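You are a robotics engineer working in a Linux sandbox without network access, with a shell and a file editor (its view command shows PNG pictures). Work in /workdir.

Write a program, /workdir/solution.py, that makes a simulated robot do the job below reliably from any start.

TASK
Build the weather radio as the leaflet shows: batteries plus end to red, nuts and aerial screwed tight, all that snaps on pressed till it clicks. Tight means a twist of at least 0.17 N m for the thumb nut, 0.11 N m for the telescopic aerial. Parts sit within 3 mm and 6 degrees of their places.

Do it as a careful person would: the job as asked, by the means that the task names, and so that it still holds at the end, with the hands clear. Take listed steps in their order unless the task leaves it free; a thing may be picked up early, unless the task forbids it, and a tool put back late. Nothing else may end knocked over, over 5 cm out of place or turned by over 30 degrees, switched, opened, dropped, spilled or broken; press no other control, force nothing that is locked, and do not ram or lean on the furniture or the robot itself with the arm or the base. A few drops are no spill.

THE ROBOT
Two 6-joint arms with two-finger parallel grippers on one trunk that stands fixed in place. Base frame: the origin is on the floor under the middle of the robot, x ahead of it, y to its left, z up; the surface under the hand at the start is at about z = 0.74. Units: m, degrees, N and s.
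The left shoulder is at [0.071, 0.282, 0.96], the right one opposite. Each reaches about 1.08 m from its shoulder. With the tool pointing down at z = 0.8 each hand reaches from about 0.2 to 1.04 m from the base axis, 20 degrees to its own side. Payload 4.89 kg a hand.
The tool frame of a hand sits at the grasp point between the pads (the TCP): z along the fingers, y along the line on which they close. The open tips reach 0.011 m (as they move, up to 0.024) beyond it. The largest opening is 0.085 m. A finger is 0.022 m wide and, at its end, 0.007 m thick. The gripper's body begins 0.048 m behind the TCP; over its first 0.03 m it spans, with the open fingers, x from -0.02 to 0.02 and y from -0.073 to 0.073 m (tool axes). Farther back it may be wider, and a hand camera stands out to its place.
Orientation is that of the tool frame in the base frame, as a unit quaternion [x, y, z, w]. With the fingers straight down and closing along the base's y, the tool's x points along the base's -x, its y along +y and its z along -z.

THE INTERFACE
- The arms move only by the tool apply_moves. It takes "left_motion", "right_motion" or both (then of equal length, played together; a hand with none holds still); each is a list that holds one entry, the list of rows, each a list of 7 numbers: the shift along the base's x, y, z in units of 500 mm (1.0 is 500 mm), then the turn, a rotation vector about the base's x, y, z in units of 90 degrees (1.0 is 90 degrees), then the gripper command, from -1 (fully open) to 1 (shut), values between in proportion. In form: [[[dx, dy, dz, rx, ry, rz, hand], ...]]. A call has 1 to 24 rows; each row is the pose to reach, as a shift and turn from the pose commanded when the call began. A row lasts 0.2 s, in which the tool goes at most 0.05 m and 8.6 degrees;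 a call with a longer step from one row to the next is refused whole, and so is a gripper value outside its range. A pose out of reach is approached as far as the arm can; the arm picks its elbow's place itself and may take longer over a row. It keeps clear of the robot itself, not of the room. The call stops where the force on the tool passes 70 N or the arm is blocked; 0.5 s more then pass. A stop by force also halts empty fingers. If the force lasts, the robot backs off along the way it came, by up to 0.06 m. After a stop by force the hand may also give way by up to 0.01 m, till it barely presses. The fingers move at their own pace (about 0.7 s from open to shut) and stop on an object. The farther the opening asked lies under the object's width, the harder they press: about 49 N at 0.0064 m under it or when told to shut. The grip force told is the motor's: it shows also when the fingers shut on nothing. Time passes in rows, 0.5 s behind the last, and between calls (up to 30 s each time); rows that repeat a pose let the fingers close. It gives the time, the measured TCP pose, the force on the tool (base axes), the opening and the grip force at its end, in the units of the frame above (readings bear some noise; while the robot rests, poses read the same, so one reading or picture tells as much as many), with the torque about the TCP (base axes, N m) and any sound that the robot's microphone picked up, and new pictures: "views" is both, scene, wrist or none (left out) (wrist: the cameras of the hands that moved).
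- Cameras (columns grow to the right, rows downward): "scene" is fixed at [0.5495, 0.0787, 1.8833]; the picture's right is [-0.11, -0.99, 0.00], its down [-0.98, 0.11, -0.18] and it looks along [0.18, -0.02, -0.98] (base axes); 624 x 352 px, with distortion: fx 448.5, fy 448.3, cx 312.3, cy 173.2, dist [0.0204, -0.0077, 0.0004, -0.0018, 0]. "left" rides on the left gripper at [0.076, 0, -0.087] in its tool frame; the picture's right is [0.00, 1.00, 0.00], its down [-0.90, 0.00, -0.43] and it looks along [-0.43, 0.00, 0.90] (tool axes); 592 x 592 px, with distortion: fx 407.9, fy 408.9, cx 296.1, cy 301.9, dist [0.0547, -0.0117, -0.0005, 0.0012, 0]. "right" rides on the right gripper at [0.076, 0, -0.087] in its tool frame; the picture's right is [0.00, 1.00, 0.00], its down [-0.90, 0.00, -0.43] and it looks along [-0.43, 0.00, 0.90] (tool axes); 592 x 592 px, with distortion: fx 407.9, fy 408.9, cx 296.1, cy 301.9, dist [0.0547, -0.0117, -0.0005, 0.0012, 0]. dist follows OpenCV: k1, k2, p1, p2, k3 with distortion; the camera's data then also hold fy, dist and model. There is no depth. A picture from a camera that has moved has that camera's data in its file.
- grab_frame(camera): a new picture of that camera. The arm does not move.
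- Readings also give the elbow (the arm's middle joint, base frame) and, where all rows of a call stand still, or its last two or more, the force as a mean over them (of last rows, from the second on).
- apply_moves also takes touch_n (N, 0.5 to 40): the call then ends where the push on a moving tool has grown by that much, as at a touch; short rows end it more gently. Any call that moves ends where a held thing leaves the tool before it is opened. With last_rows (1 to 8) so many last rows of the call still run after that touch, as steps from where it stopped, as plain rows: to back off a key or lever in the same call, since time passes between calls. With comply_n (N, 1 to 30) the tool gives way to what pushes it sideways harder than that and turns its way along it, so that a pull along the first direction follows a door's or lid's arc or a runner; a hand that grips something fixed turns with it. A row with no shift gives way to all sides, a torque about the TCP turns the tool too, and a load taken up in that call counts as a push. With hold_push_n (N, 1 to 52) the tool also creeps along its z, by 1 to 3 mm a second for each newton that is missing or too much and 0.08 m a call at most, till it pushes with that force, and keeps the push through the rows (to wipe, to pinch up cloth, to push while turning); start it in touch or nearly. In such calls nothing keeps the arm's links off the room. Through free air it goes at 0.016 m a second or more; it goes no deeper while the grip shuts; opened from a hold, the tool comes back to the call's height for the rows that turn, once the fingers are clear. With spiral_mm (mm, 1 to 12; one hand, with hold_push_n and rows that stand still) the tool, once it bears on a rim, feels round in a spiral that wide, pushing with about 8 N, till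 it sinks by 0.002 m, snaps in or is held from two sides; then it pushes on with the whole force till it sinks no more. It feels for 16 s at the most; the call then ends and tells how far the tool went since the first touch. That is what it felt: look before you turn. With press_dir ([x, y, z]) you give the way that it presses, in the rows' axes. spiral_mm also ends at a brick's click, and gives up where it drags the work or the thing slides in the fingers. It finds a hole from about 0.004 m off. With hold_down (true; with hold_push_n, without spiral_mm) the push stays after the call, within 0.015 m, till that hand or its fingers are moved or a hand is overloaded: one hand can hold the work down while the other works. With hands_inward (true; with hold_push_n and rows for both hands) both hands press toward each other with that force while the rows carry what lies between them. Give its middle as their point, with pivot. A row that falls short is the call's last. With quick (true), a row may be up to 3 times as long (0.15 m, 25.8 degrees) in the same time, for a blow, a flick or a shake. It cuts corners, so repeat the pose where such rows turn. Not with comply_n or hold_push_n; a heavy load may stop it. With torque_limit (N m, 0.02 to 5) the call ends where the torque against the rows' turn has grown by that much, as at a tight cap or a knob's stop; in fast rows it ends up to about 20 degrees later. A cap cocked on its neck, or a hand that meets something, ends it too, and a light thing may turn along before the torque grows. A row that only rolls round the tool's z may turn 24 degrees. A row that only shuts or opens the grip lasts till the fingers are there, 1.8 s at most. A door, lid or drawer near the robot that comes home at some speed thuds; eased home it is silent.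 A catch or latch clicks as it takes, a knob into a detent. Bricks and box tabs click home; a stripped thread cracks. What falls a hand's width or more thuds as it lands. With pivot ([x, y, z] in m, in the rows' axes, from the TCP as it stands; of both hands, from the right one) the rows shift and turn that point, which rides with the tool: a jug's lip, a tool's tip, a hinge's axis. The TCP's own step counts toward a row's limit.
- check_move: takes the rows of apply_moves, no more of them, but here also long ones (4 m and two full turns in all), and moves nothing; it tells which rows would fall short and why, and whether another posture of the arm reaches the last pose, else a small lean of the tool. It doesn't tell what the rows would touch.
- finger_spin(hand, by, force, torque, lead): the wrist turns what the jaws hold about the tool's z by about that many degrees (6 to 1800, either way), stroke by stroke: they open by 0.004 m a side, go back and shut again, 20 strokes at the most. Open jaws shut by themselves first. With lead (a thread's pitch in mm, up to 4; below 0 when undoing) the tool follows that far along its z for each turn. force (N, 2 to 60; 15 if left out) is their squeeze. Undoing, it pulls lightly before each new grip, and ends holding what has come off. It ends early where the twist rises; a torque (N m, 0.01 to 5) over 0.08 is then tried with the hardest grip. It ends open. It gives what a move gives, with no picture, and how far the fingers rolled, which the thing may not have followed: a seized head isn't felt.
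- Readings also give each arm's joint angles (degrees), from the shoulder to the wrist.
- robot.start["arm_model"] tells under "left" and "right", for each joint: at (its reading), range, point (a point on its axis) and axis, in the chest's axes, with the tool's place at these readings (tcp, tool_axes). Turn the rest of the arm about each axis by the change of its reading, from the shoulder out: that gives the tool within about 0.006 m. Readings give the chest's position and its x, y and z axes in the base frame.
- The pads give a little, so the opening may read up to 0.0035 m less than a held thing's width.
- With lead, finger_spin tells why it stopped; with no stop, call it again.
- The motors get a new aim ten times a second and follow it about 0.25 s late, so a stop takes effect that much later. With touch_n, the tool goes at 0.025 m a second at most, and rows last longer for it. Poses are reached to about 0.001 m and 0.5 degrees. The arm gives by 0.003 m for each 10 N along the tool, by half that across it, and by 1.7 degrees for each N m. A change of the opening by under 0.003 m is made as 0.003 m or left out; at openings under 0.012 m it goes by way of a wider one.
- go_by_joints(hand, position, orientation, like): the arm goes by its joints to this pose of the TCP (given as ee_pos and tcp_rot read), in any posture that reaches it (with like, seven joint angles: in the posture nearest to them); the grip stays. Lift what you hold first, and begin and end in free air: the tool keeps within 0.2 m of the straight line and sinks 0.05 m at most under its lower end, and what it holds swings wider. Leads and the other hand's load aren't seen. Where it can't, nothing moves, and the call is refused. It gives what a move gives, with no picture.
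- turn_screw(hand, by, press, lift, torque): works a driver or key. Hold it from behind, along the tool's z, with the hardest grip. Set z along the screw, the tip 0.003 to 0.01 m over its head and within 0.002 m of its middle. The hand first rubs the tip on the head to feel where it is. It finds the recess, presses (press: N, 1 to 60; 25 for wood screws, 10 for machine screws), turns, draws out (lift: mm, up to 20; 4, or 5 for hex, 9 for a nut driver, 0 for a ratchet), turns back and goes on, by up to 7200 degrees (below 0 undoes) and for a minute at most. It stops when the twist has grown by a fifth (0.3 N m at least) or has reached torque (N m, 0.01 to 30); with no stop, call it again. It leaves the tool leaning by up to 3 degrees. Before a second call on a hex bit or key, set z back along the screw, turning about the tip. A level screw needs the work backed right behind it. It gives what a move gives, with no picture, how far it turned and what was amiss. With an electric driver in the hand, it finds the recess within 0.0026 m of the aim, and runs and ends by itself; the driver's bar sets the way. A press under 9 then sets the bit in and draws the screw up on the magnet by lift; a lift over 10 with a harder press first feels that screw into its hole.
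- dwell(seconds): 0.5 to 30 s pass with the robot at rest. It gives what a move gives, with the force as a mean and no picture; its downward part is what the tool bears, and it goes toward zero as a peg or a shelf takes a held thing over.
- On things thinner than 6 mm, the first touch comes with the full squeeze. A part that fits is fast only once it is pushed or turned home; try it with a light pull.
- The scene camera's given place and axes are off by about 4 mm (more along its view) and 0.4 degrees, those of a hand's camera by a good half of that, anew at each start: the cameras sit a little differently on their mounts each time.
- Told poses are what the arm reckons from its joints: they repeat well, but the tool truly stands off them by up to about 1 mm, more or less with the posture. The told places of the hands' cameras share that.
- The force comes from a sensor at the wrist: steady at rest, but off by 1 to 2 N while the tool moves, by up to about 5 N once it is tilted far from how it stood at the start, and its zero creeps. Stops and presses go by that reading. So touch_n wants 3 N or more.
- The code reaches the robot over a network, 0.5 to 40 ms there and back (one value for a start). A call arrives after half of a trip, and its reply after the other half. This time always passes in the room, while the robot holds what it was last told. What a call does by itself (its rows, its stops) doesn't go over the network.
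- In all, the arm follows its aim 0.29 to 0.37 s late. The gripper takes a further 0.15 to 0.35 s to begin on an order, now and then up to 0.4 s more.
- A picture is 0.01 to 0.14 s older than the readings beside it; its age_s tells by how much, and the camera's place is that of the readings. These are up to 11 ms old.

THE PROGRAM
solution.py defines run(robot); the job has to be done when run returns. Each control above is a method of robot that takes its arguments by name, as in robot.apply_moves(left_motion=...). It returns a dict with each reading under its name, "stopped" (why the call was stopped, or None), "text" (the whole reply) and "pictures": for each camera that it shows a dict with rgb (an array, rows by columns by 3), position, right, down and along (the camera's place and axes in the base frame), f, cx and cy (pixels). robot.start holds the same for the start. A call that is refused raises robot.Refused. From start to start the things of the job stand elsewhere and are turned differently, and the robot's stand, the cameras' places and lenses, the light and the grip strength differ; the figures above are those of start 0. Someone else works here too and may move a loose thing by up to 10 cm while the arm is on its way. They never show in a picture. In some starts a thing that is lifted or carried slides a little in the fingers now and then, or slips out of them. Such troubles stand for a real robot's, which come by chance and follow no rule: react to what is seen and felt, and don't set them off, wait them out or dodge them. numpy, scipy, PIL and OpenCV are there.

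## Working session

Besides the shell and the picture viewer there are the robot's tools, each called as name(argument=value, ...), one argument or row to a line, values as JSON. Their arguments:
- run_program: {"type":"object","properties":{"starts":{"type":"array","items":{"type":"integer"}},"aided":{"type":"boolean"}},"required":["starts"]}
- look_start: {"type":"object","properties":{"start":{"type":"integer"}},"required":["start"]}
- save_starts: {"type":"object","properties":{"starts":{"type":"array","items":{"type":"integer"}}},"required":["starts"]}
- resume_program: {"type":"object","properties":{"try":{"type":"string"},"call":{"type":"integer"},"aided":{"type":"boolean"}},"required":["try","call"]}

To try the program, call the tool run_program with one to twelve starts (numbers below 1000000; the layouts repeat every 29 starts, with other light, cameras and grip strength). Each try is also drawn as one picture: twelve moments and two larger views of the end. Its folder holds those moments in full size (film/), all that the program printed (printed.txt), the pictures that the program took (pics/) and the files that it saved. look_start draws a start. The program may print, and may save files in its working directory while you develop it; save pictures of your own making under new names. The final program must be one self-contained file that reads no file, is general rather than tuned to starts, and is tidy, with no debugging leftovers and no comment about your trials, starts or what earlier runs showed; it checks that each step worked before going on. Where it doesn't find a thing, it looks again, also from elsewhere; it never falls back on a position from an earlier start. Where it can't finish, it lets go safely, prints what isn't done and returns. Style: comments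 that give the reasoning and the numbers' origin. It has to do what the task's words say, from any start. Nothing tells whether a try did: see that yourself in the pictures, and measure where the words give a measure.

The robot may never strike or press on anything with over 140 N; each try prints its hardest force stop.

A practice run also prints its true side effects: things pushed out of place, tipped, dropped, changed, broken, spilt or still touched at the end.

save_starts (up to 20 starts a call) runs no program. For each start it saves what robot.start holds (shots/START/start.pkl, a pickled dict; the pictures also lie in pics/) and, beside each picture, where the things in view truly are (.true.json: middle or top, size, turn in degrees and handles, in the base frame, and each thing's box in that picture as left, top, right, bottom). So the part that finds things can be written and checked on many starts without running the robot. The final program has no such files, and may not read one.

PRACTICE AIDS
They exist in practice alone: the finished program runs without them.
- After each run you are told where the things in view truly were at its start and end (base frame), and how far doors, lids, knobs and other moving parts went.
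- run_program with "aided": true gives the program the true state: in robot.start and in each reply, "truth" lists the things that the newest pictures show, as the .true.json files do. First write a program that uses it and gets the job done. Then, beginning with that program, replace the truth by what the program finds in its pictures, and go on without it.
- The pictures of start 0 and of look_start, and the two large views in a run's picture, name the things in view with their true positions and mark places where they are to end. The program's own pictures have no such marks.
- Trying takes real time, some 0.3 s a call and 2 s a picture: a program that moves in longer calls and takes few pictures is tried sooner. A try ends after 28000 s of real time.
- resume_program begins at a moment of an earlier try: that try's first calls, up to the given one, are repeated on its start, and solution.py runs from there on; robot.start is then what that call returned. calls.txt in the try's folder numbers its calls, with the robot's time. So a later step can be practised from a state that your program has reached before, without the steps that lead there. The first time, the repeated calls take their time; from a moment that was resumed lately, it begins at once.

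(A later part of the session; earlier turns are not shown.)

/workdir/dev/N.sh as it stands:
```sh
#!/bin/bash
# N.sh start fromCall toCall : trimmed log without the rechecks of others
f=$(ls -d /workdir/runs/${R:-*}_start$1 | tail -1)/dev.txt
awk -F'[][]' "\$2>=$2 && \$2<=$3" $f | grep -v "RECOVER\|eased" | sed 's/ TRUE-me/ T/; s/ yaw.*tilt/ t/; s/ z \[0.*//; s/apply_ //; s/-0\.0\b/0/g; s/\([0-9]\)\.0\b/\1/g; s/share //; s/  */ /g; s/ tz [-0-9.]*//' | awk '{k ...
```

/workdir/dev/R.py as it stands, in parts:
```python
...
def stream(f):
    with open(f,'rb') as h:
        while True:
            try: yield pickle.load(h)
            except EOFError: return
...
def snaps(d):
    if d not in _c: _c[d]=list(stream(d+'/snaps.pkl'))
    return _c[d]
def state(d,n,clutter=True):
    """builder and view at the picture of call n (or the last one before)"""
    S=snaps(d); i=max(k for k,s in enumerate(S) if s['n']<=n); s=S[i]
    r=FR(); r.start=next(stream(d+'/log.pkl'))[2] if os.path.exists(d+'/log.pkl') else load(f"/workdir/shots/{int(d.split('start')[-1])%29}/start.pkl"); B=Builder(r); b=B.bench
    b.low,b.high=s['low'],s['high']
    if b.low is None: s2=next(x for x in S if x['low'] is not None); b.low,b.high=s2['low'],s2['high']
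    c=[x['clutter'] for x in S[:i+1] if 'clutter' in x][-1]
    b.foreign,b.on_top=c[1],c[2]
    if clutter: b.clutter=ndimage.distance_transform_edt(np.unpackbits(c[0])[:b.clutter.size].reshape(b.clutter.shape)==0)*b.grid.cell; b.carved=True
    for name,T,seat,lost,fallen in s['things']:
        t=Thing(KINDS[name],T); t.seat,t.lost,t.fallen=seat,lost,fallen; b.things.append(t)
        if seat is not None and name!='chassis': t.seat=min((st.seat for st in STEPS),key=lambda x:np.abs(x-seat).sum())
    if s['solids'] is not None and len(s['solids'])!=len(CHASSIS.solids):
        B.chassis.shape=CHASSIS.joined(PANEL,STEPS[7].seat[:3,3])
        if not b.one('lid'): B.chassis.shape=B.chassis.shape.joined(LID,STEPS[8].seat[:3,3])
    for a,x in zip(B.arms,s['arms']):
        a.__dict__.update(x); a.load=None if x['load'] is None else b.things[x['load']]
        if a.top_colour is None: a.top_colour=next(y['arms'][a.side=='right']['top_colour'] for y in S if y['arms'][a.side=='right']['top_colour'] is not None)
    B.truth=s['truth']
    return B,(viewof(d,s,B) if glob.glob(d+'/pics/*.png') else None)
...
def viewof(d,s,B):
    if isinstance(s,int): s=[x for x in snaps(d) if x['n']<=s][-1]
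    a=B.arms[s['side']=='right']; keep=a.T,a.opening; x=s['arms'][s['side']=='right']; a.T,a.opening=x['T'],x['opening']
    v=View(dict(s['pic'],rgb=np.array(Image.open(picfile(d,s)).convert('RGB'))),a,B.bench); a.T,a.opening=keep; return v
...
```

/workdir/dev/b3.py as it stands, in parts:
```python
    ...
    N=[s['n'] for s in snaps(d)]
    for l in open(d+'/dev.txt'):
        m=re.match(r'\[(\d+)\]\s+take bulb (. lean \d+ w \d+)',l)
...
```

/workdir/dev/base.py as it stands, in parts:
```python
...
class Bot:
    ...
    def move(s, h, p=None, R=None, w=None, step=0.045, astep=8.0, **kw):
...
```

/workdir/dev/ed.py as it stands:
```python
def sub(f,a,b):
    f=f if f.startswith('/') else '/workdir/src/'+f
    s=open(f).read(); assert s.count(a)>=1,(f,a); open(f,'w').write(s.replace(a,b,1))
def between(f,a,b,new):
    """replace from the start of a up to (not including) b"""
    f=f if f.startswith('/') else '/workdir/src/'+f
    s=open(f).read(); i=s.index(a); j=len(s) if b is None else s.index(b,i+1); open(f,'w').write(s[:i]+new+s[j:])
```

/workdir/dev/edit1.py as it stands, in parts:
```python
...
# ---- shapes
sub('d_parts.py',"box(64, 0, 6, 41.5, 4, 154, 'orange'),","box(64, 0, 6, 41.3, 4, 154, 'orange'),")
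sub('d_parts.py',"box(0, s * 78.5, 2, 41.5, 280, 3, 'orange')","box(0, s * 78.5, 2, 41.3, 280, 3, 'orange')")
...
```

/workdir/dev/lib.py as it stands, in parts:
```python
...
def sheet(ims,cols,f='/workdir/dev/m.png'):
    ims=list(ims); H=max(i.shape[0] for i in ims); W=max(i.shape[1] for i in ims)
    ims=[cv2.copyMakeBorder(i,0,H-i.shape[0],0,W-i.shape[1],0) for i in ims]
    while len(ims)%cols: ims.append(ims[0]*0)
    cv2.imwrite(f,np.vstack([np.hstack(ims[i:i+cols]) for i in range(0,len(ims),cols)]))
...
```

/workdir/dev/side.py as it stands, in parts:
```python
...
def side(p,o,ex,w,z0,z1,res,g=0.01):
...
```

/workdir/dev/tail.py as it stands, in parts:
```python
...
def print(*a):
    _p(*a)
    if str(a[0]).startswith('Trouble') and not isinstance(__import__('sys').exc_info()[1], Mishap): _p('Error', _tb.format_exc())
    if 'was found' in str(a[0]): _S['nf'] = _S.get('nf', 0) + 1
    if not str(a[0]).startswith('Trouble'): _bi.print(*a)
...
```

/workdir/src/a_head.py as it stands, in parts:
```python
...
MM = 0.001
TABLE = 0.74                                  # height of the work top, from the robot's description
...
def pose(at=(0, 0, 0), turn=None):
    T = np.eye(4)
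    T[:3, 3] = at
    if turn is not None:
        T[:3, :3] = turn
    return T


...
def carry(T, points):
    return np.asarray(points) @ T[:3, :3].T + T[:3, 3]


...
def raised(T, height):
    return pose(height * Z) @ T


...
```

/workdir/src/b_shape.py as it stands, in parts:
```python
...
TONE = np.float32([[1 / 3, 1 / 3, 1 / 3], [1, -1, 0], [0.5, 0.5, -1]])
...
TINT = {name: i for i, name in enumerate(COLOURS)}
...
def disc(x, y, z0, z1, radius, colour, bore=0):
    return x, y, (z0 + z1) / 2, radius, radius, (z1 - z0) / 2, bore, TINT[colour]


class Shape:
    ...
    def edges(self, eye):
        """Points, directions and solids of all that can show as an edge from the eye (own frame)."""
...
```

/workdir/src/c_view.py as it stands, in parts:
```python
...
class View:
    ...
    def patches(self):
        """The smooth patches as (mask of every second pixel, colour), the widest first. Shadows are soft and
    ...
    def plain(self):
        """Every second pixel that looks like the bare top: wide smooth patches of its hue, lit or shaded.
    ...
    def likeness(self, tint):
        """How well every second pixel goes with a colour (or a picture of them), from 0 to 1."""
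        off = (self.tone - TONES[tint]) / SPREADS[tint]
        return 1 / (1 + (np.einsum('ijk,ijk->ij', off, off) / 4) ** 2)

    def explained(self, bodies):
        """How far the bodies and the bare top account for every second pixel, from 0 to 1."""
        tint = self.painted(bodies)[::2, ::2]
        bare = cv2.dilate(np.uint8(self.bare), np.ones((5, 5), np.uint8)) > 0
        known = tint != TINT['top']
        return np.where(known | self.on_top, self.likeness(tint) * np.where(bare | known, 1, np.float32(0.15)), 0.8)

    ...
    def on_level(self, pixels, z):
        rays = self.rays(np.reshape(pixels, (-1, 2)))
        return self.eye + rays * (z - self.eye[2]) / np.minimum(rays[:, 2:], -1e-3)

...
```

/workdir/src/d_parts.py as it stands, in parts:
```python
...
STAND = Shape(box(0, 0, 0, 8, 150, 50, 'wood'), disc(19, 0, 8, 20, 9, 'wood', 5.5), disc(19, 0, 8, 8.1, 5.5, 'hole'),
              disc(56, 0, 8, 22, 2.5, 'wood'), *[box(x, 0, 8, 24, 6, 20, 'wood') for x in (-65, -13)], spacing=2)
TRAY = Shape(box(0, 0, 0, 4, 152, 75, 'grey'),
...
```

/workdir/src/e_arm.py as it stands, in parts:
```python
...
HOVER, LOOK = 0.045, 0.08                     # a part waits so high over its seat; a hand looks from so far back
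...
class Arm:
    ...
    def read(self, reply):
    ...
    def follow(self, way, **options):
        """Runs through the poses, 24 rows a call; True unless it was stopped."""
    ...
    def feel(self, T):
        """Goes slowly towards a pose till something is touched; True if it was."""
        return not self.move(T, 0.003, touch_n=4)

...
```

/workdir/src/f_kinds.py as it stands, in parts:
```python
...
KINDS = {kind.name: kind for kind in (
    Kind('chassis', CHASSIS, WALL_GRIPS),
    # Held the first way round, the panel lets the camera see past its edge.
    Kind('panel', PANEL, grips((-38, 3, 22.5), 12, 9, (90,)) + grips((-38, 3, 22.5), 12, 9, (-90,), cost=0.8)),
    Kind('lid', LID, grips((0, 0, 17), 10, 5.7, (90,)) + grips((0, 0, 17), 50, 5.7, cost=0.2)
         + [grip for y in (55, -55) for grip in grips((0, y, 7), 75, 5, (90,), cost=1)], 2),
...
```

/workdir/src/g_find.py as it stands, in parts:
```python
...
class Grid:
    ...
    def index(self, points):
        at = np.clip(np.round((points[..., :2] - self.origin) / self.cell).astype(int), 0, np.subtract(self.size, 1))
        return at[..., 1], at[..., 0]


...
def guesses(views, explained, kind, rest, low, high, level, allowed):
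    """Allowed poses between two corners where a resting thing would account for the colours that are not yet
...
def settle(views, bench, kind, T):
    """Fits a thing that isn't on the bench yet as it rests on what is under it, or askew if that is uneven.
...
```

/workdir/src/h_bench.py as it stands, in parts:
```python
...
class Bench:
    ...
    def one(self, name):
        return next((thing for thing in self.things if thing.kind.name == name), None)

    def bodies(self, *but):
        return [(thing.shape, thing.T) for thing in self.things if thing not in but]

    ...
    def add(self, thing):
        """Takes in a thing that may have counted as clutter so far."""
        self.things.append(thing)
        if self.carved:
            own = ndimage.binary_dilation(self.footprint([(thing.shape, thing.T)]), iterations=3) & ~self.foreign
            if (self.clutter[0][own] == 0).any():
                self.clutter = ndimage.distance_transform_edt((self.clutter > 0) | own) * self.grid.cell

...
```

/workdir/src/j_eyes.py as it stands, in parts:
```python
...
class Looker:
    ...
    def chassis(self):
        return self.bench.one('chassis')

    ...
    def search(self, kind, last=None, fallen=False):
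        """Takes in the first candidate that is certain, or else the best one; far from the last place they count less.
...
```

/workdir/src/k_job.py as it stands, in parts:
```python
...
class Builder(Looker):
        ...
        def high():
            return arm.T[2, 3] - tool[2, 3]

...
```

View /workdir/dev/m.png

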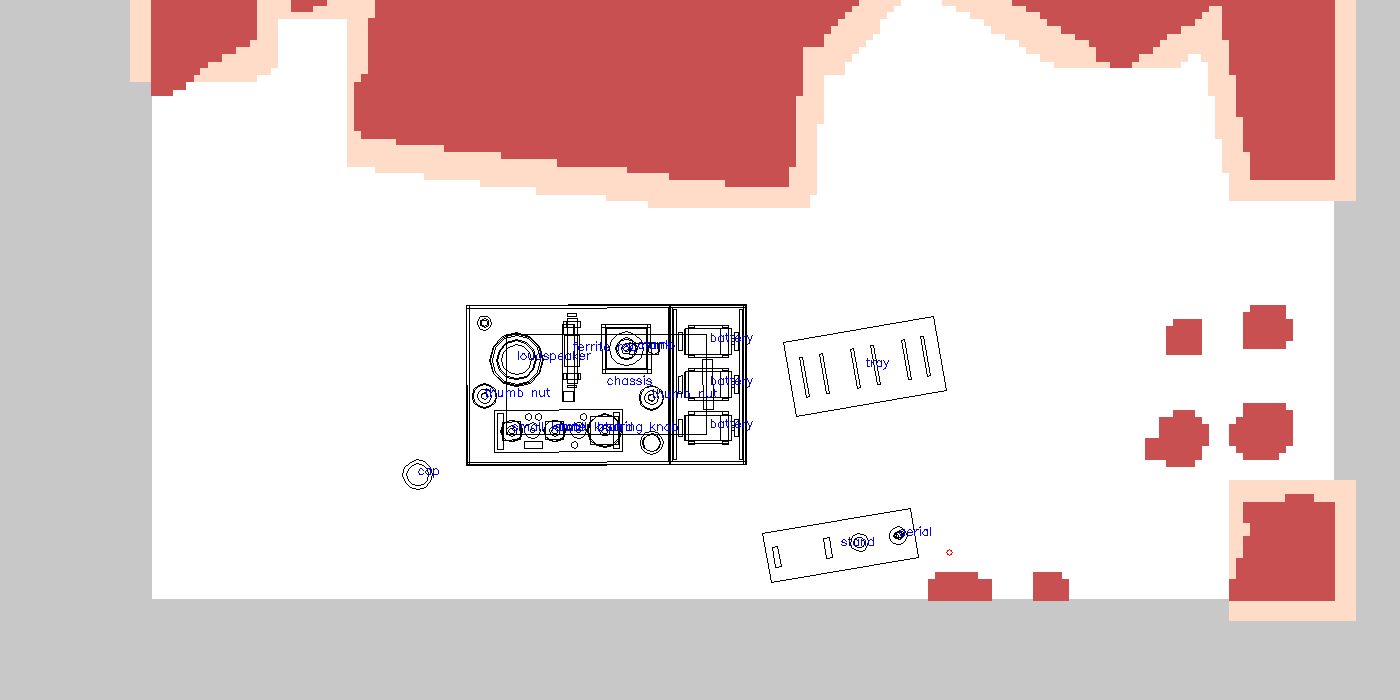

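```bash
cd /workdir/dev; cat > e.py <<'E'
from ed import *
sub('d_parts.py',"disc(56, 0, 8, 22, 2.5, 'wood'), ","")
E
python e.py; cat > b5.py <<'E'
from a5 import *
d=rd(232); B,_=state(d,557); b=B.bench; ims=[]; V=[viewof(d,n,B) for n in (12,20,557,559,571)]
print([a.top_colour for a in B.arms])
for v in V: print([(int(m.sum()),(TONE@np.log((c+8)/(v.arm.top_colour+8))).round(2).tolist()) for m,c in v.patches])
g=lambda x:cv2.cvtColor(np.uint8(np.clip(x,0,1)*255),cv2.COLOR_GRAY2BGR)
sheet([np.uint8(v.rgb[::2,::2,::-1]).copy() for v in V]+[g(v.explained(b.bodies())) for v in V]+[g(v.likeness(TINT['glass'])) for v in V],5)
E
OPENBLAS_NUM_THREADS=1 python b5.py | sed 's/\([0-9]\.[0-9][0-9]\)[0-9]*/\1/g'
```

```text
[array([151.25, 148.47, 136.25], dtype=float32), array([165.38, 149.35, 127.26], dtype=float32)]
[(33869, [0.23, -0.05, -0.10]), (3827, [-0.17, 0.00, -0.02])]
[(21061, [0.23, -0.05, -0.10])]
[(41835, [0.18, -0.05, -0.10]), (3874, [-0.37, 0.67, 0.87])]
[(29681, [0.15, -0.05, -0.11]), (4182, [-0.20, 0.0, -0.02]), (3321, [-0.33, 0.00, -0.01]), (2624, [0.10, -0.10, -0.21]), (2458, [-0.43, 0.67, 0.83])]
[(50761, [0.15, -0.05, -0.10]), (3408, [-0.5, 0.05, 0.05])]
```

View /workdir/dev/m.png

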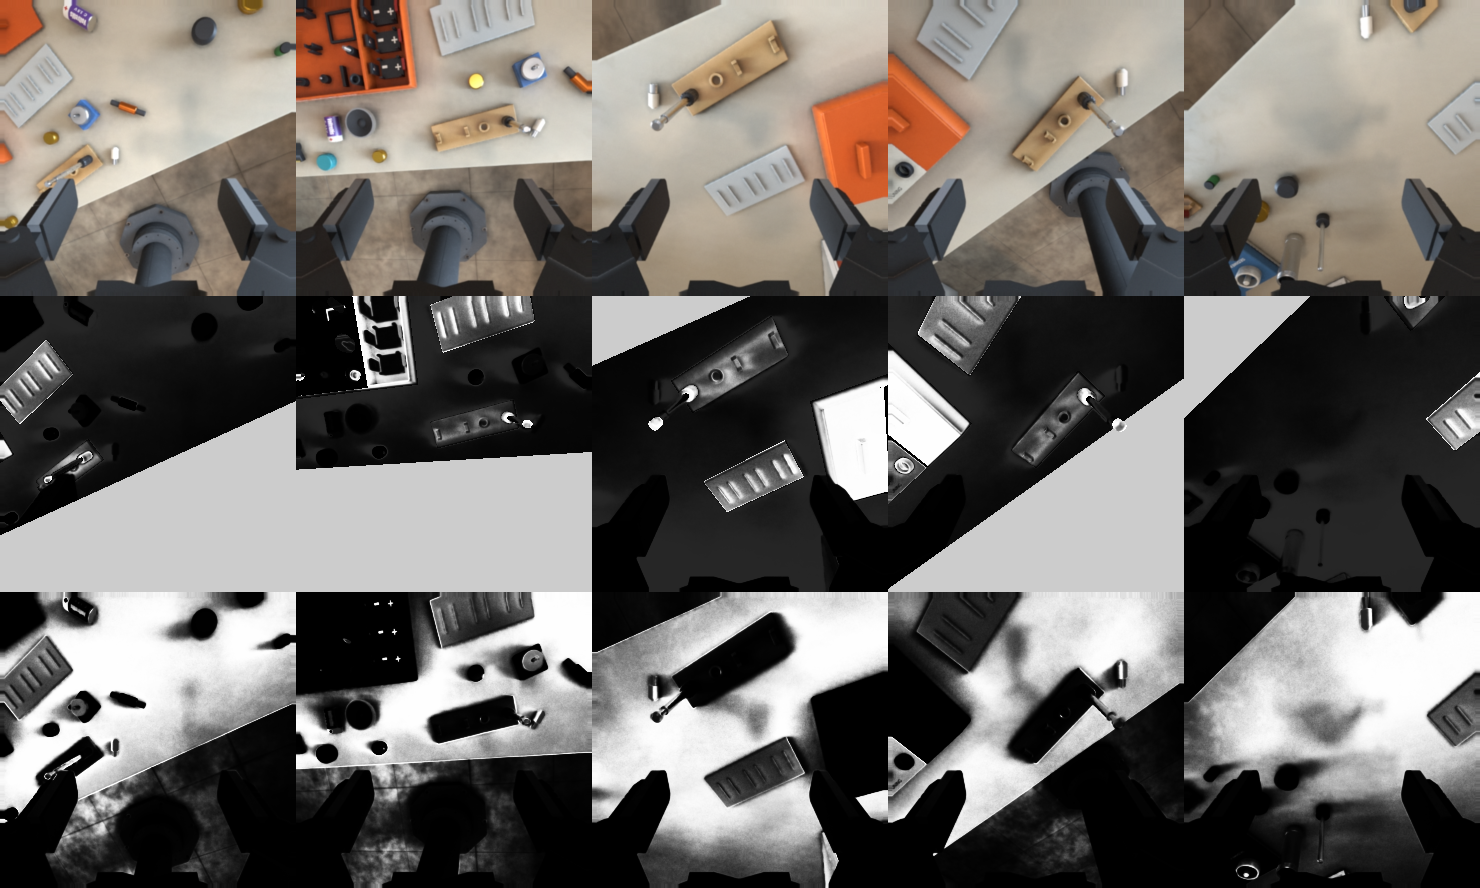

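```bash
cd /workdir/dev; cat > b6.py <<'E'
from R import *
for d in sorted(glob.glob('/workdir/runs/03[49]_*')):
    N=[s['n'] for s in snaps(d)]; B,_=state(d,N[18],False); o=[]; acc=[]
    for n in N[:15]:
        v=viewof(d,n,B); m,c=v.patches[0]; t=TONE@np.log((c+8)/(v.arm.top_colour+8))
        px=2*np.indices(m.shape)[::-1].reshape(2,-1).T; x,y,_=v.on_level(px,TABLE).T
        amid=((x>0.6)&(x<1.0)&(abs(y+0.1)<0.55)).reshape(m.shape)
        if not v.plain[m].any(): o.append(f"{n}:{m.mean():.2f} amid {amid[m].mean():.2f} {np.round(t.astype(float),2)}")
        else: acc.append(t)
    print(d[-3:],np.round(np.min(acc,0).astype(float),2),np.round(np.max(acc,0).astype(float),2),'; '.join(o))
E
OPENBLAS_NUM_THREADS=1 python b6.py
```

```text
172 [-0.19 -0.02 -0.05] [0.16 0.03 0.06] 
173 [-0.06 -0.01 -0.03] [0.19 0.02 0.03] 
175 [-0.17 -0.01 -0.02] [0.15 0.03 0.05] 
176 [-0.13 -0.02 -0.04] [0.14 0.02 0.06] 
195 [-0.17 -0.03 -0.08] [0.11 0.02 0.04] 
198 [-0.15 -0.02 -0.05] [0.16 0.02 0.03] 
199 [-0.08 -0.02 -0.03] [0.16 0.01 0.01] 
200 [-0.17 -0.01 -0.04] [0.16 0.01 0.02] 
224 [-0.16 -0.03 -0.06] [0.11 0.05 0.06] 
227 [-0.22 -0.03 -0.07] [0.06 0.02 0.05] 
228 [-0.12 -0.02 -0.03] [0.14 0.01 0.01] 
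229 [-0.18 -0.02 -0.04] [0.12 0.02 0.02] 
230 [-0.24 -0.02 -0.03] [0.16 0.03 0.04] 
231 [-0.13 -0.01 -0.02] [0.12 0.03 0.03] 
232 [-0.15 -0.03 -0.06] [0.11 0.04 0.06] 12:0.39 amid 0.94 [ 0.24 -0.05 -0.1 ]; 20:0.24 amid 0.90 [ 0.23 -0.05 -0.11]; 22:0.13 amid 0.94 [ 0.09 -0.06 -0.11]
233 [-0.18 -0.01 -0.03] [0.11 0.03 0.06] 
234 [-0.06 -0.01 -0.03] [0.08 0.03 0.05] 
235 [-0.19 -0.01 -0.02] [0.2  0.01 0.03] 
236 [-0.09 -0.01 -0.02] [0.09 0.01 0.02] 
237 [-0.11 -0.01 -0.04] [0.1  0.01 0.02] 
```

```bash
cd /workdir/dev; cat > e.py <<'E'
from ed import *
between('c_view.py','''    @functools.cached_property
    def plain''','''    @property
    def bare''','''    @functools.cached_property
    def ground(self):
        """The x and y at which every second pixel meets the level of the top."""
        rows, columns = 2 * np.indices(self.hidden[::2, ::2].shape)
        return self.on_level(np.dstack([columns, rows]), TABLE).T[:2].reshape(2, *rows.shape)

    @functools.cached_property
    def plain(self):
        """Every second pixel that looks like the bare top: wide smooth patches of its hue, lit or shaded.
        The grey side of the leaflet's stand is bluer by 0.1 or more. Lamps of two colours can make that much too,
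        so the widest patch may differ more if it lies amid the kit, and the others may be like that one."""
        plain, usual = np.zeros_like(self.hidden[::2, ::2]), [self.arm.top_colour]
        for rank, (mask, colour) in enumerate(self.patches):
            leading = rank == 0 and 0.6 < np.median(self.ground[0][mask]) < 1.0
            offs = np.log((colour + 8) / np.add(usual, 8)) @ TONE.T / (2.5 if leading else 1)
            if any(-0.6 < bright < (0.08 if rank else 0.25) and abs(red) < 0.08 and -0.08 < yellow < 0.14
                   for bright, red, yellow in offs):
                plain |= mask
                usual += [colour] * int(leading)
        return plain

    @property
    def on_top(self):
        """Every second pixel that looks at the top rather than past its edges."""
        return (self.ground[0] > self.bench.low[0] + 0.005) & (self.ground[1] < self.bench.high[1] - 0.005)

''')
E
python e.py; cat > b5.py <<'E'
from a5 import *
d=rd(232); N=[s['n'] for s in snaps(d)]; B,_=state(d,557); b=B.bench; P=np.array([0.647,-0.299,0.747]); k=KINDS['bulb']
for ns in ([n for n in N if n<21],[557,559],[571,573]):
    V=[viewof(d,n,B) for n in ns]; ex=[v.explained(b.bodies()) for v in V]
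    G=guesses(V,ex,k,k.rests[0],P-0.05,P+0.05,TABLE,lambda p:1)
    for m,T in sorted(G,key=lambda g:-g[0])[:2]: print(ns[0],round(m,2),carry(T,k.shape.middle).round(3),round(settle(V,b,k,T)[1],2))
E
OPENBLAS_NUM_THREADS=1 python b5.py; ./N.sh 228 180 300 | grep -v "refit"
```

```text
3 0.7 [ 0.647 -0.301  0.747] 0.66
3 0.65 [ 0.649 -0.301  0.747] 0.47
557 0.62 [ 0.647 -0.299  0.747] 0.64
557 0.57 [ 0.647 -0.301  0.747] 0.26
571 0.8 [ 0.647 -0.299  0.747] 0.65
571 0.75 [ 0.649 -0.301  0.747] 0.42
[180] r {'touch_': 4} at [880.4 59.3 806.9] F [-0.6 0 -0.2] w 0.0257 | touch
[182] r {'touch_': 4} at [882.4 60 807.5] F [-0.3 -0.6 -0.6] w 0.0257 | touch
[184] r {'touch_': 4} at [882.4 60.2 807] F [-0.6 0.1 0] w 0.0257 | touch
[186] r {'hold_p': 6} at [883.7 59.7 807.3] F [-3 -1.8 5] w 0.0257 | 
[187] r {'hold_p': 6} at [883.7 59.7 807.2] F [-3.3 -1.7 4.8] w 0.0257 | 
[188] r {'hold_p': 8, 'spiral': 3} at [883.6 60.2 802] F [-5.9 -2.7 6.5] w 0.0251 | went: [0.0002, 0.0006, -0.0053]
[189] r {'hold_p': 22} at [884 60.1 796.5] F [-10.1 -5.4 18.6] w 0.0251 | 
[190] r {'hold_p': 22} at [884.1 60.1 796.5] F [-10.8 -5.7 21.3] w 0.0251 | 
[193] lowered False [4.9 0.5 7.6][0.1 -0.3 3.2] F [-0.5 0 0.5] []
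[196] sight 0.31 [-0.4 0.5 0.2][0.1 0.8 0.3] T [-2 0 0] t 31
[196] sight 0.20 [-0.2 0.4 2.3][0.1 4 0.2] T [-2 0 0] t 31
[196] sight 0.34 [-0.3 0.4 -4.9][0 -8.3 0] T [-2 0 0] t 31
[196] sight 0.17 [0.6 -0.1 0.4][0 -2.4 0.1] T [-2 0 0] t 31
[196] sight 0.27 [-0.7 0.5 3.4][-0.1 6 -0.1] T [-2 0 0] t 31
[196] sight 0.20 [2 0.1 -3.5][0 -3.7 0.2] T [-2 0 0] t 31
[196] SLID [-0.4 0.5 0.2][0.1 0.8 0.3] T [-3 0 1] t 31
[198] r {'touch_': 4} at [881.1 58.7 798.8] F [1.2 0.7 -0.8] w 0.0251 | touch
[199] r {'hold_p': 6} at [881.9 59 797.4] F [4.1 1.3 4.6] w 0.0251 | 
[200] r {'hold_p': 6} at [881.8 59 797.4] F [5.5 2.5 6] w 0.0251 | 
[201] r {'hold_p': 22} at [881.9 59.2 796.3] F [1.4 -0.6 21.5] w 0.0251 | 
[202] r {'hold_p': 22} at [881.8 59.1 796.3] F [1.5 -0.2 21.4] w 0.0251 | 
[205] lowered False [1 -0.2 7.1][-0.2 -0.1 0] F [3.7 0.3 -1] []
[206] put_down r lean 15 w 25 open 47 cost 0.1 at [0.733 -0.177 0.773]
[209] sight 0.25 [-0.7 0.3 -0.1][0.1 1 0.2] T [-2 -1 1] t 28
[209] sight 0.20 [-0.3 0.1 4.4][0.1 6.6 0.2] T [-2 -1 1] t 28
[209] sight 0.33 [-1.1 0.6 -4][0 -8 -0.2] T [-2 -1 1] t 28
[209] sight 0.26 [1.4 0.1 1.8][0 1 -0.1] T [-2 -1 1] t 28
[209] sight 0.20 [-0.1 -0.7 3][-0.2 3.7 -0.3] T [-2 -1 1] t 28
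[209] sight 0.32 [0.8 0 4.5][0 4.1 0] T [-2 -1 1] t 28
[209] SLID [-8.1 0.6 -4][0 -8 -0.2] T [-8 -1 -5] t 28
[211] r {'touch_': 4} at [728.5 -177.4 779] F [0.2 -0.2 -0.3] w 0.0251 | touch
[211] Trouble: something lies where the battery was to be put.
[211] put_down r lean 15 w 25 open 47 cost 0.1 at [0.775 -0.359 0.773]
[215] sight 0.23 [-0.7 -0.3 0.5][-0.1 1.1 -0.2] T [-9 -1 -5] t 28
[215] sight 0.18 [-1.1 0 3.5][0 3.7 -0.2] T [-9 -1 -5] t 28
[215] sight 0.31 [-1.1 0.3 -3.8][0 -8.2 -0.3] T [-9 -1 -5] t 28
[215] sight 0.25 [1.6 0.1 2][0 1 -0.1] T [-9 -1 -5] t 28
[215] sight 0.19 [0.1 -1 2.6][-0.4 5 -0.6] T [-9 -1 -5] t 28
[215] sight 0.31 [1.2 0 4.6][0 4.4 -0.1] T [-9 -1 -5] t 28
[215] SLID [-4.2 0 4.5][0 -10.6 -0.1] T [-7 -1 5] t 28
[217] r {'touch_': 4} at [775 -358.6 777.9] F [-0.4 -0.1 -0.1] w 0.0251 | touch
[219] RELOCATE
[224] STEP 4 battery cpu 47 t 449
[224] take battery r lean 15 w 25 open 47 cost 0.1 at [0.775 -0.359 0.773]
[231] gripped 25.1 F [-0.5 -0.4 -0.4]
[232] sight 0.66 [-0.3 0.1 -0.1][0 0 0] T [-1 0 0] t 12
[233] insert battery r lean 16 w 25 open 33 cost 0.7 at [0.877 0.058 0.789]
[236] sight 0.65 [0.5 -0.2 -0.3][0 -0.3 -0.2] T [0 0 0] t 12
[238] r {'touch_': 4} at [879 59.1 806.3] F [-1 -0.4 0] w 0.0251 | touch
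[240] r {'touch_': 4} at [879.6 58.2 806.6] F [-1.3 -0.7 -0.6] w 0.0251 | touch
[242] r {'touch_': 4} at [881.7 58.9 806.8] F [-0.6 -0.3 -0.1] w 0.0251 | touch
[244] r {'touch_': 4} at [881.7 59.1 806.9] F [-0.8 -0.4 0.2] w 0.0251 | touch
[246] r {'hold_p': 6} at [882.9 58.7 806.9] F [-3.3 -1.6 5.5] w 0.0251 | 
[247] r {'hold_p': 6} at [882.9 58.7 806.8] F [-3.3 -1.8 5.3] w 0.0251 | 
[248] r {'hold_p': 8, 'spiral': 3} at [878.3 58.4 793.5] F [-1.5 0.4 0.6] w 0.0251 | went: [-0.0045, -0.0005, -0.0133]; stopped in
[249] r {'hold_p': 22} at [878.2 58.5 787.2] F [-5 -2.5 20.2] w 0.0251 | heard: snap
[251] lowered True [-0.8 0 -0.7][0.7 0.3 0.3] F [-1 -0.6 -0.3] ['snap']
[254] inspect battery 0.87 [-1.6 0 0.5][0 -2 0.7] T [-1 0 -1] t 13
[254] STEP 5 battery cpu 52 t 505
[254] take battery l lean 0 w 50 open 64 cost 0.5 at [0.725 -0.045 0.767]
[261] gripped 49.5 F [-0.7 -0.7 0.4]
[262] sight 0.81 [-0.1 1.3 0][0 0 0] T [0 0 0] t 79
[263] put_down l lean 0 w 50 open 72 cost 0.4 at [0.669 0.42 0.767]
[267] sight 0.73 [-0.3 0.2 0.1][0.1 0 0] T [1 0 0] t 79
[269] l {'touch_': 4} at [669.2 420.8 766.8] F [-0.5 -0.2 1.1] w 0.0495 | touch
[271] take battery l lean 0 w 25 open 47 cost 0 at [0.673 0.418 0.771]
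[277] gripped 25.1 F [-0.3 -0.9 0.3]
[278] sight 0.59 [0 -0.1 -0.1][0 0 0] T [-1 0 0] t 79
[279] insert battery l lean 1 w 25 open 33 cost 0.6 at [0.879 0.102 0.787]
[282] sight 0.55 [0.5 -0.1 -1][0 -0.8 -0.2] T [-1 0 -1] t 79
[284] l {'touch_': 4} at [879.8 101.1 804.7] F [-0.7 -0.7 1.2] w 0.0251 | touch
[286] l {'touch_': 4} at [880.9 101.5 805.5] F [-0.4 -1.4 0.7] w 0.0251 | touch
[288] l {'touch_': 4} at [881.3 100.7 805.7] F [-0.4 -1.4 0.7] w 0.0251 | touch
[290] l {'touch_': 4} at [883.4 101.1 805.5] F [0 -1.2 0.7] w 0.0251 | touch
[292] l {'hold_p': 6} at [883.2 101.2 805.4] F [-2.5 -0.1 5.6] w 0.0251 | 
[293] l {'hold_p': 6} at [883.2 101.2 805.4] F [-2.3 0.1 5.5] w 0.0251 | 
[294] l {'hold_p': 8, 'spiral': 3} at [879.2 101.5 785.5] F [-0.4 -0.9 1.5] w 0.0248 | went: [-0.0039, 0.0003, -0.0201]; heard: sn
[294] lowered True [-0.5 0.4 -1][-0.7 1 -1.3] F [-0.4 -0.9 1.5] ['snap']
[297] inspect battery 0.85 [-1.8 -0.2 2.2][0 -1 -1.3] T [0 0 -2] t 79
[297] STEP 6 battery cpu 58 t 594
[297] take battery r lean 30 w 25 open 47 cost 0.6 at [1.024 -0.193 0.773]
```

```bash
cd /workdir/dev; cat > b7.py <<'E'
from R import *
import re
for d in sorted(glob.glob(f'/workdir/runs/{sys.argv[1]}_*')):
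    L=open(d+'/dev.txt').read().split('\n'); log=list(stream(d+'/log.pkl')); S=snaps(d); o=[]; t=None
    for l in L:
        if 'insert battery' in l: t=[]; side='left' if 'battery l' in l else 'right'; lean=l.split('lean ')[1].split()[0]
        elif t is not None and "touch_" in l: t.append(int(l[1:l.index(']')]))
        elif t is not None and ('Trouble' in l): t=None
        elif t is not None and 'lowered' in l:
            n=int(l[1:l.index(']')]); off=np.array(re.search(r'(?:True|False) \[(.*?)\]',l)[1].split(),float)
            C=[x[1] for x in [s for s in S if s['n']<=n][-1]['things'] if x[0]=='chassis'][0][:3,:3]
            P=lambda k:np.array(log[k][2][side+'_ee_pos'])@C*1000
            nom=P(n)-off; F=np.array(log[n][2][side+'_force'])@C-np.array(log[(t or [n])[0]-1][2][side+'_force'])@C
            o.append(f"{side[0]}{lean} "+' '.join(f"{(P(k)-nom)[0]:.1f}:{(P(k)-nom)[2]:.0f}" for k in t)+f" >{off[0]:.1f}F{F[0]:.0f}{'*' if 'snap' in l else ''}"); t=None
    print(d[-3:],' | '.join(o))
E
python b7.py '03[49]'
```

```text
172 r0 0.4:20 1.0:7 >0.9F0* | r0 0.9:22 -0.3:23 2.0:10 >2.1F-1* | r0 0.1:20 0.7:8 >1.0F-1*
173 r0 0.1:7 >-0.2F1* | r0 -0.4:23 1.2:24 2.4:24 2.8:23 >3.1F-2 | r0 0.1:20 0.7:8 >0.9F-0* | r0 0.1:9 >0.1F3*
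175 l1 0.5:20 1.2:8 >1.2F2* | l1 -0.4:7 >-0.3F-2* | l1 -0.5:8 >-0.4F-2*
176 
195 r0 0.5:7 >0.6F1* | r0 0.8:8 >0.8F1* | r0 0.4:8 >0.3F-2*
198 r0 -0.7:8 >-0.8F-2* | r0 0.3:20 1.3:9 >1.0F2* | r0 0.5:7 >0.5F0*
199 r16 -0.3:7 >-0.2F-0* | l1 0.8:19 1.3:7 >0.9F3* | l1 0.2:18 1.5:19 2.3:19 3.3:19 >0.3F1*
200 r15 -0.7:13 >-1.1F-4* | r15 -0.3:7 >-0.6F-2 | r0 0.7:8 >0.5F1*
224 r0 0.6:8 >0.3F3* | r0 0.3:20 1.0:9 >1.0F-1* | r15 -0.2:8 >-0.2F-0*
227 r0 -0.6:8 >-0.4F-0* | r0 1.0:9 >0.8F1* | r0 0.4:9 >0.5F1*
228 r16 0.8:18 0.9:18 3.0:18 3.0:18 >4.9F1 | r16 0.4:18 1.0:19 3.1:19 3.1:19 >-0.8F-1* | l1 0.5:18 1.6:19 2.0:19 4.1:19 >-0.5F0* | l1 0.2:17 1.3:18 3.3:19 3.1:18 >-0.4F-0*
229 r0 0.3:8 >0.1F1* | r15 -0.9:8 >-1.1F-3 | r0 0.6:8 >0.3F1*
230 l15 0.7:10 >0.8F-1* | r0 0.9:9 >0.9F4* | r0 -0.3:21 2.1:8 >2.1F2*
231 r1 -0.7:9 >-0.7F-1* | r1 0.3:21 1.2:9 >1.2F1* | r1 0.4:8 >0.3F0*
232 r0 -0.3:19 1.0:20 2.3:21 2.8:21 >1.0F-0 | r0 0.3:7 >0.2F3* | r15 -0.9:8 >-0.8F-2* | r0 0.3:8 >0.5F-0*
233 l0 -0.2:22 1.5:9 >1.3F2* | l0 0.7:20 0.6:20 1.4:9 >1.4F-1* | l0 -0.6:9 >-0.5F-2*
234 r1 0.8:9 >0.8F-1* | r1 -0.2:21 1.0:23 2.5:24 2.8:23 >3.3F-0 | r15 -0.5:8 >-0.6F0* | r1 -0.8:8 >-0.7F0*
235 r0 -0.1:22 1.7:23 1.7:23 3.0:23 >2.1F-1 | r15 0.2:22 1.4:9 >1.2F3* | r0 -0.3:8 >-0.4F-0* | r15 -0.6:7 >-0.4F-1*
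236 r0 -0.1:8 >-0.1F2* | r0 0.6:9 >0.7F2* | r0 0.3:8 >0.3F-0*
237 r0 -0.9:6 >-0.9F0* | r0 0.5:8 >0.5F1* | r15 0.7:8 >0.4F3*
```

```bash
cd /workdir/dev; cat > b8.py <<'E'
from R import *
import re
for d in sorted(glob.glob(f'/workdir/runs/{sys.argv[1]}_*')):
    if not os.path.exists(d+'/log.pkl'): continue
    L=open(d+'/dev.txt').read().split('\n'); log=list(stream(d+'/log.pkl')); S=snaps(d); t=None
    for l in L:
        if 'insert battery' in l: t=[]; side='left' if 'battery l' in l else 'right'; lean=l.split('lean ')[1].split()[0]
        elif t is not None and ("touch_" in l or "'hold_p': 6}" in l): t.append((int(l[1:l.index(']')]),'t' if 'touch_' in l else 'P'))
        elif t is not None and ('Trouble' in l): t=None
        elif t and 'lowered' in l:
            n=int(l[1:l.index(']')]); off=np.array(re.search(r'(?:True|False) \[(.*?)\]',l)[1].split(),float)
            C=[x[1] for x in [s for s in S if s['n']<=n][-1]['things'] if x[0]=='chassis'][0][:3,:3]
            G=lambda k,w:np.array(log[k][2][side+w])@C
            nom=G(n,'_ee_pos')*1000-off; r=t[0][0]-1
            if (G(t[0][0],'_ee_pos')*1000-nom)[2]>14:
                print(d[-12:],side[0]+lean,' '.join(f"{c}{(G(k,'_ee_pos')*1000-nom)[0]:.1f}:{(G(k,'_ee_pos')*1000-nom)[2]:.0f}(F{(G(k,'_force')-G(r,'_force'))[0]:.0f},{(G(k,'_force')-G(r,'_force'))[2]:.0f} M{(G(k,'_wrist_torque')-G(r,'_wrist_torque'))[1]*100:.0f})" for k,c in t[:5]))
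            t=None
E
python b8.py '03[49]'
```

```text
034_start172 r0 t0.4:20(F-0,-0 M3) t1.0:7(F-0,-2 M2) P1.2:5(F1,5 M5) P1.2:5(F1,5 M2)
034_start172 r0 t0.9:22(F-0,0 M-13) t-0.3:23(F-1,1 M-9) t2.0:10(F-0,-2 M-11) P2.1:6(F-0,3 M-19) P2.1:6(F0,6 M-15)
034_start172 r0 t0.1:20(F-0,0 M1) t0.7:8(F0,-1 M8) P0.7:5(F1,3 M8) P0.7:5(F1,7 M8)
034_start173 r0 t-0.4:23(F-1,1 M5) t1.2:24(F-1,1 M-6) t2.4:24(F-0,2 M-0) t2.8:23(F-0,1 M-1) P3.7:23(F0,6 M-17)
034_start173 r0 t0.1:20(F2,0 M7) t0.7:8(F-0,0 M-0) P0.9:8(F-2,5 M3)
034_start175 l1 t0.5:20(F0,0 M-3) t1.2:8(F-0,1 M-5) P1.3:7(F-0,8 M-3)
034_start198 r0 t0.3:20(F0,1 M-10) t1.3:9(F-0,-1 M-4) P1.0:7(F2,6 M-2) P1.0:7(F2,6 M-2)
034_start199 l1 t0.8:19(F-0,-0 M-11) t1.3:7(F0,-0 M-13) P1.2:6(F1,7 M-12)
034_start199 l1 t0.2:18(F-1,0 M-10) t1.5:19(F-1,1 M-13) t2.3:19(F-1,2 M-13) t3.3:19(F-1,1 M-8) P3.2:19(F-3,8 M-18)
039_start224 r0 t0.3:20(F0,-0 M-3) t1.0:9(F0,-1 M-2) P1.1:7(F-0,5 M-2) P1.1:7(F-0,5 M-2)
039_start228 r16 t0.8:18(F0,1 M15) t0.9:18(F0,1 M13) t3.0:18(F1,1 M3) t3.0:18(F0,1 M11) P4.3:18(F-2,6 M6)
039_start228 r16 t0.4:18(F-1,2 M9) t1.0:19(F-1,1 M9) t3.1:19(F-0,2 M-2) t3.1:19(F-0,2 M-1) P4.3:19(F-3,7 M-13)
039_start228 l1 t0.5:18(F0,1 M7) t1.6:19(F0,1 M-3) t2.0:19(F0,1 M7) t4.1:19(F1,1 M9) P3.9:19(F-2,6 M-1)
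039_start228 l1 t0.2:17(F-1,-0 M-8) t1.3:18(F-1,2 M-8) t3.3:19(F-0,1 M-4) t3.1:18(F-0,0 M-9) P4.4:18(F-2,5 M-12)
039_start230 r0 t-0.3:21(F-0,2 M2) t2.1:8(F-0,-1 M-13) P2.0:8(F2,6 M-15)
039_start231 r1 t0.3:21(F0,0 M-13) t1.2:9(F-1,0 M-12) P1.1:9(F2,6 M-5)
039_start232 r0 t-0.3:19(F-1,-1 M13) t1.0:20(F-1,1 M5) t2.3:21(F-0,2 M-5) t2.8:21(F0,1 M0) P3.6:21(F0,5 M-12)
039_start233 l0 t-0.2:22(F0,1 M11) t1.5:9(F2,-2 M15) P1.5:9(F3,4 M14)
039_start233 l0 t0.7:20(F0,1 M-3) t0.6:20(F1,0 M8) t1.4:9(F-1,0 M2) P1.5:9(F-2,4 M5)
039_start234 r1 t-0.2:21(F-1,-1 M-7) t1.0:23(F-1,1 M-1) t2.5:24(F-1,1 M-11) t2.8:23(F-1,1 M-6) P3.9:23(F0,5 M-22)
039_start235 r0 t-0.1:22(F-0,-0 M-5) t1.7:23(F0,1 M4) t1.7:23(F-0,1 M-5) t3.0:23(F-0,1 M-5) P3.7:23(F1,7 M-13)
039_start235 r15 t0.2:22(F-0,-0 M-5) t1.4:9(F0,-1 M-2) P1.5:8(F0,6 M-6) P1.5:8(F1,6 M0)
```

```bash
cd /workdir/dev; cat > e.py <<'E'
from ed import *
between('k_job.py',"            # Over 14 mm high","        elif arm.move(raised(tool, 0.016)",'''            # A battery has 2 mm of play between its contacts. Over 14 mm high, one end is on top of them,
            # and a push would swing it in the fingers.
            for shift in (1.2, -1.2, 2.4, -2.4, 3.6, -3.6, 0):
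                if not arm.feel(pose(tool[2, 3] * Z - 0.003 * Z - arm.T[2, 3] * Z) @ arm.T) or high() < 0.014:
                    break
                arm.follow([raised(arm.T, 0.005), raised(pose(shift * MM * self.chassis.T[:3, 0]) @ tool, high() + 0.005)])
''')
between('k_job.py',"            for shift in (1.2","        elif arm.move(raised(tool, 0.016)",'''            for shift in (0, 1.2, -1.2, 2.4, -2.4, 3.6, -3.6, 0):
                aim = pose(shift * MM * self.chassis.T[:3, 0]) @ tool
                if high() < HOVER - 0.005:
                    arm.follow([raised(arm.T, 0.005), raised(aim, high() + 0.005)])
                if not arm.feel(raised(aim, -0.003)) or high() < 0.014:
                    break
''')
E
python e.py; ./N.sh 228 340 535 | grep -v "refit\|sight\|gripped\|approach" | cut -c1-125
```

```text
[346] insert battery l lean 1 w 25 open 33 cost 0.6 at [0.877 0.145 0.787]
[352] l {'touch_': 4} at [877 143.9 804.1] F [-0.5 -1.6 -0.1] w 0.0248 | touch
[354] l {'touch_': 4} at [878.1 143.4 805.4] F [-1.2 -1.4 1.7] w 0.0248 | touch
[356] l {'touch_': 4} at [880.1 144 805.6] F [0.1 -1.1 1] w 0.0248 | touch
[358] l {'touch_': 4} at [879.9 144.3 805.5] F [-0.2 -0.7 0.5] w 0.0248 | touch
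[360] l {'hold_p': 6} at [881.2 143.4 805.3] F [-1.8 -1 5.5] w 0.0248 | 
[361] l {'hold_p': 6} at [881.2 143.4 805.3] F [-1.9 -0.7 5.8] w 0.0248 | 
[362] l {'hold_p': 8, 'spiral': 3} at [876.9 143.9 791.5] F [0.3 -0.4 1.6] w 0.0248 | went: [-0.0043, 0.0003, -0.0138]; stopp
[363] l {'hold_p': 22} at [876.9 143.9 785.4] F [-5.5 0.7 18.7] w 0.0248 | heard: snap
[365] lowered True [-0.4 0.1 -1.6][0.4 1 0] F [0.1 -1 2] ['snap']
[368] inspect battery 0.85 [-1.1 -0.1 1][0 -1.6 0] T [-1 1 -2] t 12
[368] STEP 7 panel cpu 64 t 732
[368] take panel l lean 0 w 12 open 34 cost 0 at [0.917 0.355 0.778]
[376] insert panel l lean 1 w 12 open 34 cost 0 at [0.737 0.096 0.819]
[379] SLID [0 -0.5 -0.1][0.5 0.3 -0.1] T [1 1 0] t 1
[382] l {'touch_': 4} at [738.1 96.5 821.6] F [-0.2 -1.3 -0.8] w 0.0119 | touch
[383] l {'hold_p': 6} at [738.4 96.4 820.4] F [-0.3 -0.3 5.1] w 0.0119 | 
[384] l {'hold_p': 6} at [738.2 96.4 820.3] F [0.2 -0.4 4.5] w 0.0119 | 
[385] lowered True [0.2 0 1.9][0.1 0 -0.3] F [-0.3 -1.3 -0.2] []
[388] inspect panel 0.80 [-0.3 0.2 1.5][0 1.2 -0.2] T [0 0 1] t 0
[388] STEP 8 lid cpu 66 t 762
[388] take lid r lean 15 w 50 open 72 cost 0.3 at [0.942 -0.166 0.775]
[397] insert lid r lean 16 w 50 open 72 cost 0.5 at [0.875 0.1 0.814]
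[403] r {'touch_': 4} at [874.8 100.9 816.5] F [-1 0.1 -0.3] w 0.0502 | touch
[404] r {'hold_p': 6} at [874.3 100.9 816.2] F [-0.2 0.2 3.9] w 0.0502 | 
[405] r {'hold_p': 8, 'spiral': 3} at [873.1 102 813.4] F [0.7 1.1 0.2] w 0.0502 | went: [-0.0011, 0.001, -0.0028]; stopped i
[406] r {'hold_p': 20} at [873.5 102.3 813.3] F [-3.7 -1.5 18.9] w 0.0502 | 
[409] lowered True [-1.4 1.2 -0.7][0.5 -0.6 1] F [0.7 1.1 -0.3] []
[412] inspect lid 0.99 [-0.9 -1.1 -0.8][0 5.5 -0.4] T [-2 -2 0] t 4
[417] l {'touch_': 4} at [877 102 828.5] F [0.5 -1 0.6] w 0 | touch
[417] top high 0.2 z 828.5
[418] l {'hold_p': 15} at [877 102 828.4] F [-3 0.1 16.3] w 0 | 
[419] l {'hold_p': 25} at [877 102 828.4] F [-5.1 0.3 24.7] w 0 | 
[420] l {'hold_p': 35} at [877.1 102 828.3] F [-7.6 1.7 35] w 0 | 
[421] l {'hold_p': 45} at [877.2 102 828.3] F [-10.2 1.9 45] w 0 | 
[425] Trouble: the lid does not click.
[425] take lid l lean 1 w 10 open 32 cost 0 at [0.876 0.103 0.815]
[427] Trouble: the lid is not where it was.
[427] take lid l lean 4 w 10 open 32 cost 0.2 at [0.877 0.101 0.82]
[429] take lid l lean 19 w 10 open 32 cost 0.3 at [0.879 0.106 0.823]
[431] take lid l lean 13 w 10 open 32 cost 0.3 at [0.879 0.105 0.823]
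[433] take lid l lean 7 w 50 open 72 cost 0.5 at [0.879 0.107 0.816]
[435] take lid l lean 4 w 50 open 72 cost 0.3 at [0.877 0.099 0.813]
[443] insert lid l lean 1 w 50 open 72 cost 0.3 at [0.876 0.103 0.812]
[445] SLID [-0.9 -0.8 -0.2][1.7 0.9 -0.3] T [1 0 0] t 2
[448] l {'touch_': 4} at [875.8 101.8 814.2] F [0.4 -1.2 0.5] w 0.0505 | touch
[449] l {'hold_p': 6} at [876 101.7 814] F [-0.6 -1.3 5.5] w 0.0505 | 
[450] l {'hold_p': 8, 'spiral': 5} at [877.4 103.2 812.6] F [0.6 -1.1 1.5] w 0.0502 | went: [0.0013, 0.0015, -0.0015]; stoppe
[451] l {'hold_p': 20} at [877.8 102.4 811.5] F [0.2 -3.3 17.2] w 0.0502 | 
[452] l {'hold_p': 20} at [879 103.1 811.5] F [2 0.8 19.6] w 0.0502 | 
[455] lowered True [2 1.4 1.1][-0.6 1.3 2.5] F [0 -1.5 -0.1] []
[458] inspect lid 0.94 [0.1 -0.9 -0.2][0.2 4 0.9] T [1 -1 0] t 3
[462] l {'touch_': 4} at [878.8 103.1 829.1] F [-0.6 -2 1.7] w 0 | touch
[462] top high 0.8 z 829.1
[463] l {'hold_p': 15} at [879.3 103.1 828.7] F [-3.3 -0.9 14.8] w 0 | 
[464] l {'hold_p': 25} at [879.2 103 828.7] F [-3.2 0.5 24.8] w 0 | 
[465] l {'hold_p': 35} at [879.3 103 828.7] F [-5.6 1.5 34.6] w 0 | 
[466] l {'hold_p': 45} at [880.3 103.2 828.4] F [-3 0.1 43.9] w 0 | 
[467] l {'hold_p': 50} at [880.5 103.1 828.4] F [-4.4 0.5 49.5] w 0 | 
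[471] take lid l lean 1 w 50 open 72 cost 0.3 at [0.878 0.103 0.812]
[479] l {} at [879.5 102.5 842.2] F [0.6 -1.3 -0.1] w 0.0389 | stopped in row 4 (left hand): the held thing left the tool; th
[479] Trouble: the lid slipped out of the fingers.
[479] SEARCH lid
[484] find lid 0.55 [0.878 0.103 0.79][0 0 1] T [2 0 0] t 0
[490] examined lid 0.78 [0.878 0.103 0.79] up [0.03 0 1] T [2 0 0] t 0
[494] l {'touch_': 4} at [879.4 103.1 826.9] F [0.2 -1.6 1.3] w 0 | touch
[494] top high -1.4 z 826.9
[495] l {'hold_p': 15} at [879.8 103.4 825.7] F [-4 -1 14] w 0 | heard: snap
[498] STEP 9 thumb nut cpu 79 t 997
[498] take thumb nut l lean 0 w 25 open 47 cost 0 at [0.704 -0.041 0.767]
[506] insert thumb nut l lean 1 w 25 open 47 cost 0 at [0.656 0.076 0.817]
[512] l {'touch_': 4} at [657.3 76.6 823.3] F [-0.7 -1.3 0.2] w 0.0248 | touch
[513] l {'hold_p': 6} at [656.7 77 819.2] F [-3.8 -1.4 5.5] w 0.0248 | 
[514] l {'hold_p': 6} at [656.7 77 819.2] F [-1.6 -0.6 5.5] w 0.0248 | 
[515] l {'hold_p': 8, 'spiral': 3} at [656.1 77.1 819.1] F [-0.5 -1.4 1.3] w 0.0248 | went: [-0.0007, 0.0002, -0.0001]; stopp
[516] l {'hold_p': 6} at [656.1 77.1 819] F [-1.8 -0.9 4.7] w 0.0248 | 
[517] lowered True [-1.1 0.1 2.2][0.2 -0.8 -0.4] F [-0.1 -1.1 0.8] []
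[520] inspect thumb nut 0.86 [0.7 0.3 0.6][-0.7 -2.2 0] T [0 1 3] t 0
[524] l finger {'by': 1440, 'torque': 0.22} at [657.4 77.2 814.3] F [-0.2 -1.5 0.6] w 0.0363 | fingers rolled: 1050
[525] l finger {'by': 1440, 'torque': 0.22} at [657.5 78 812.5] F [0.3 -2.1 0.5] w 0.0363 | fingers rolled: 900
[526] l finger {'by': 930, 'torque': 0.22} at [657 77.7 811.9] F [-0.1 -1.8 0.7] w 0.0373 | fingers rolled: 202; stopped: twi
[532] l {'touch_': 4} at [657.1 76.6 826.4] F [0 -1.5 1.6] w 0 | touch
[532] top high 2.9 z 826.4
[533] Trouble: the thumb nut is tight before it is down.
```

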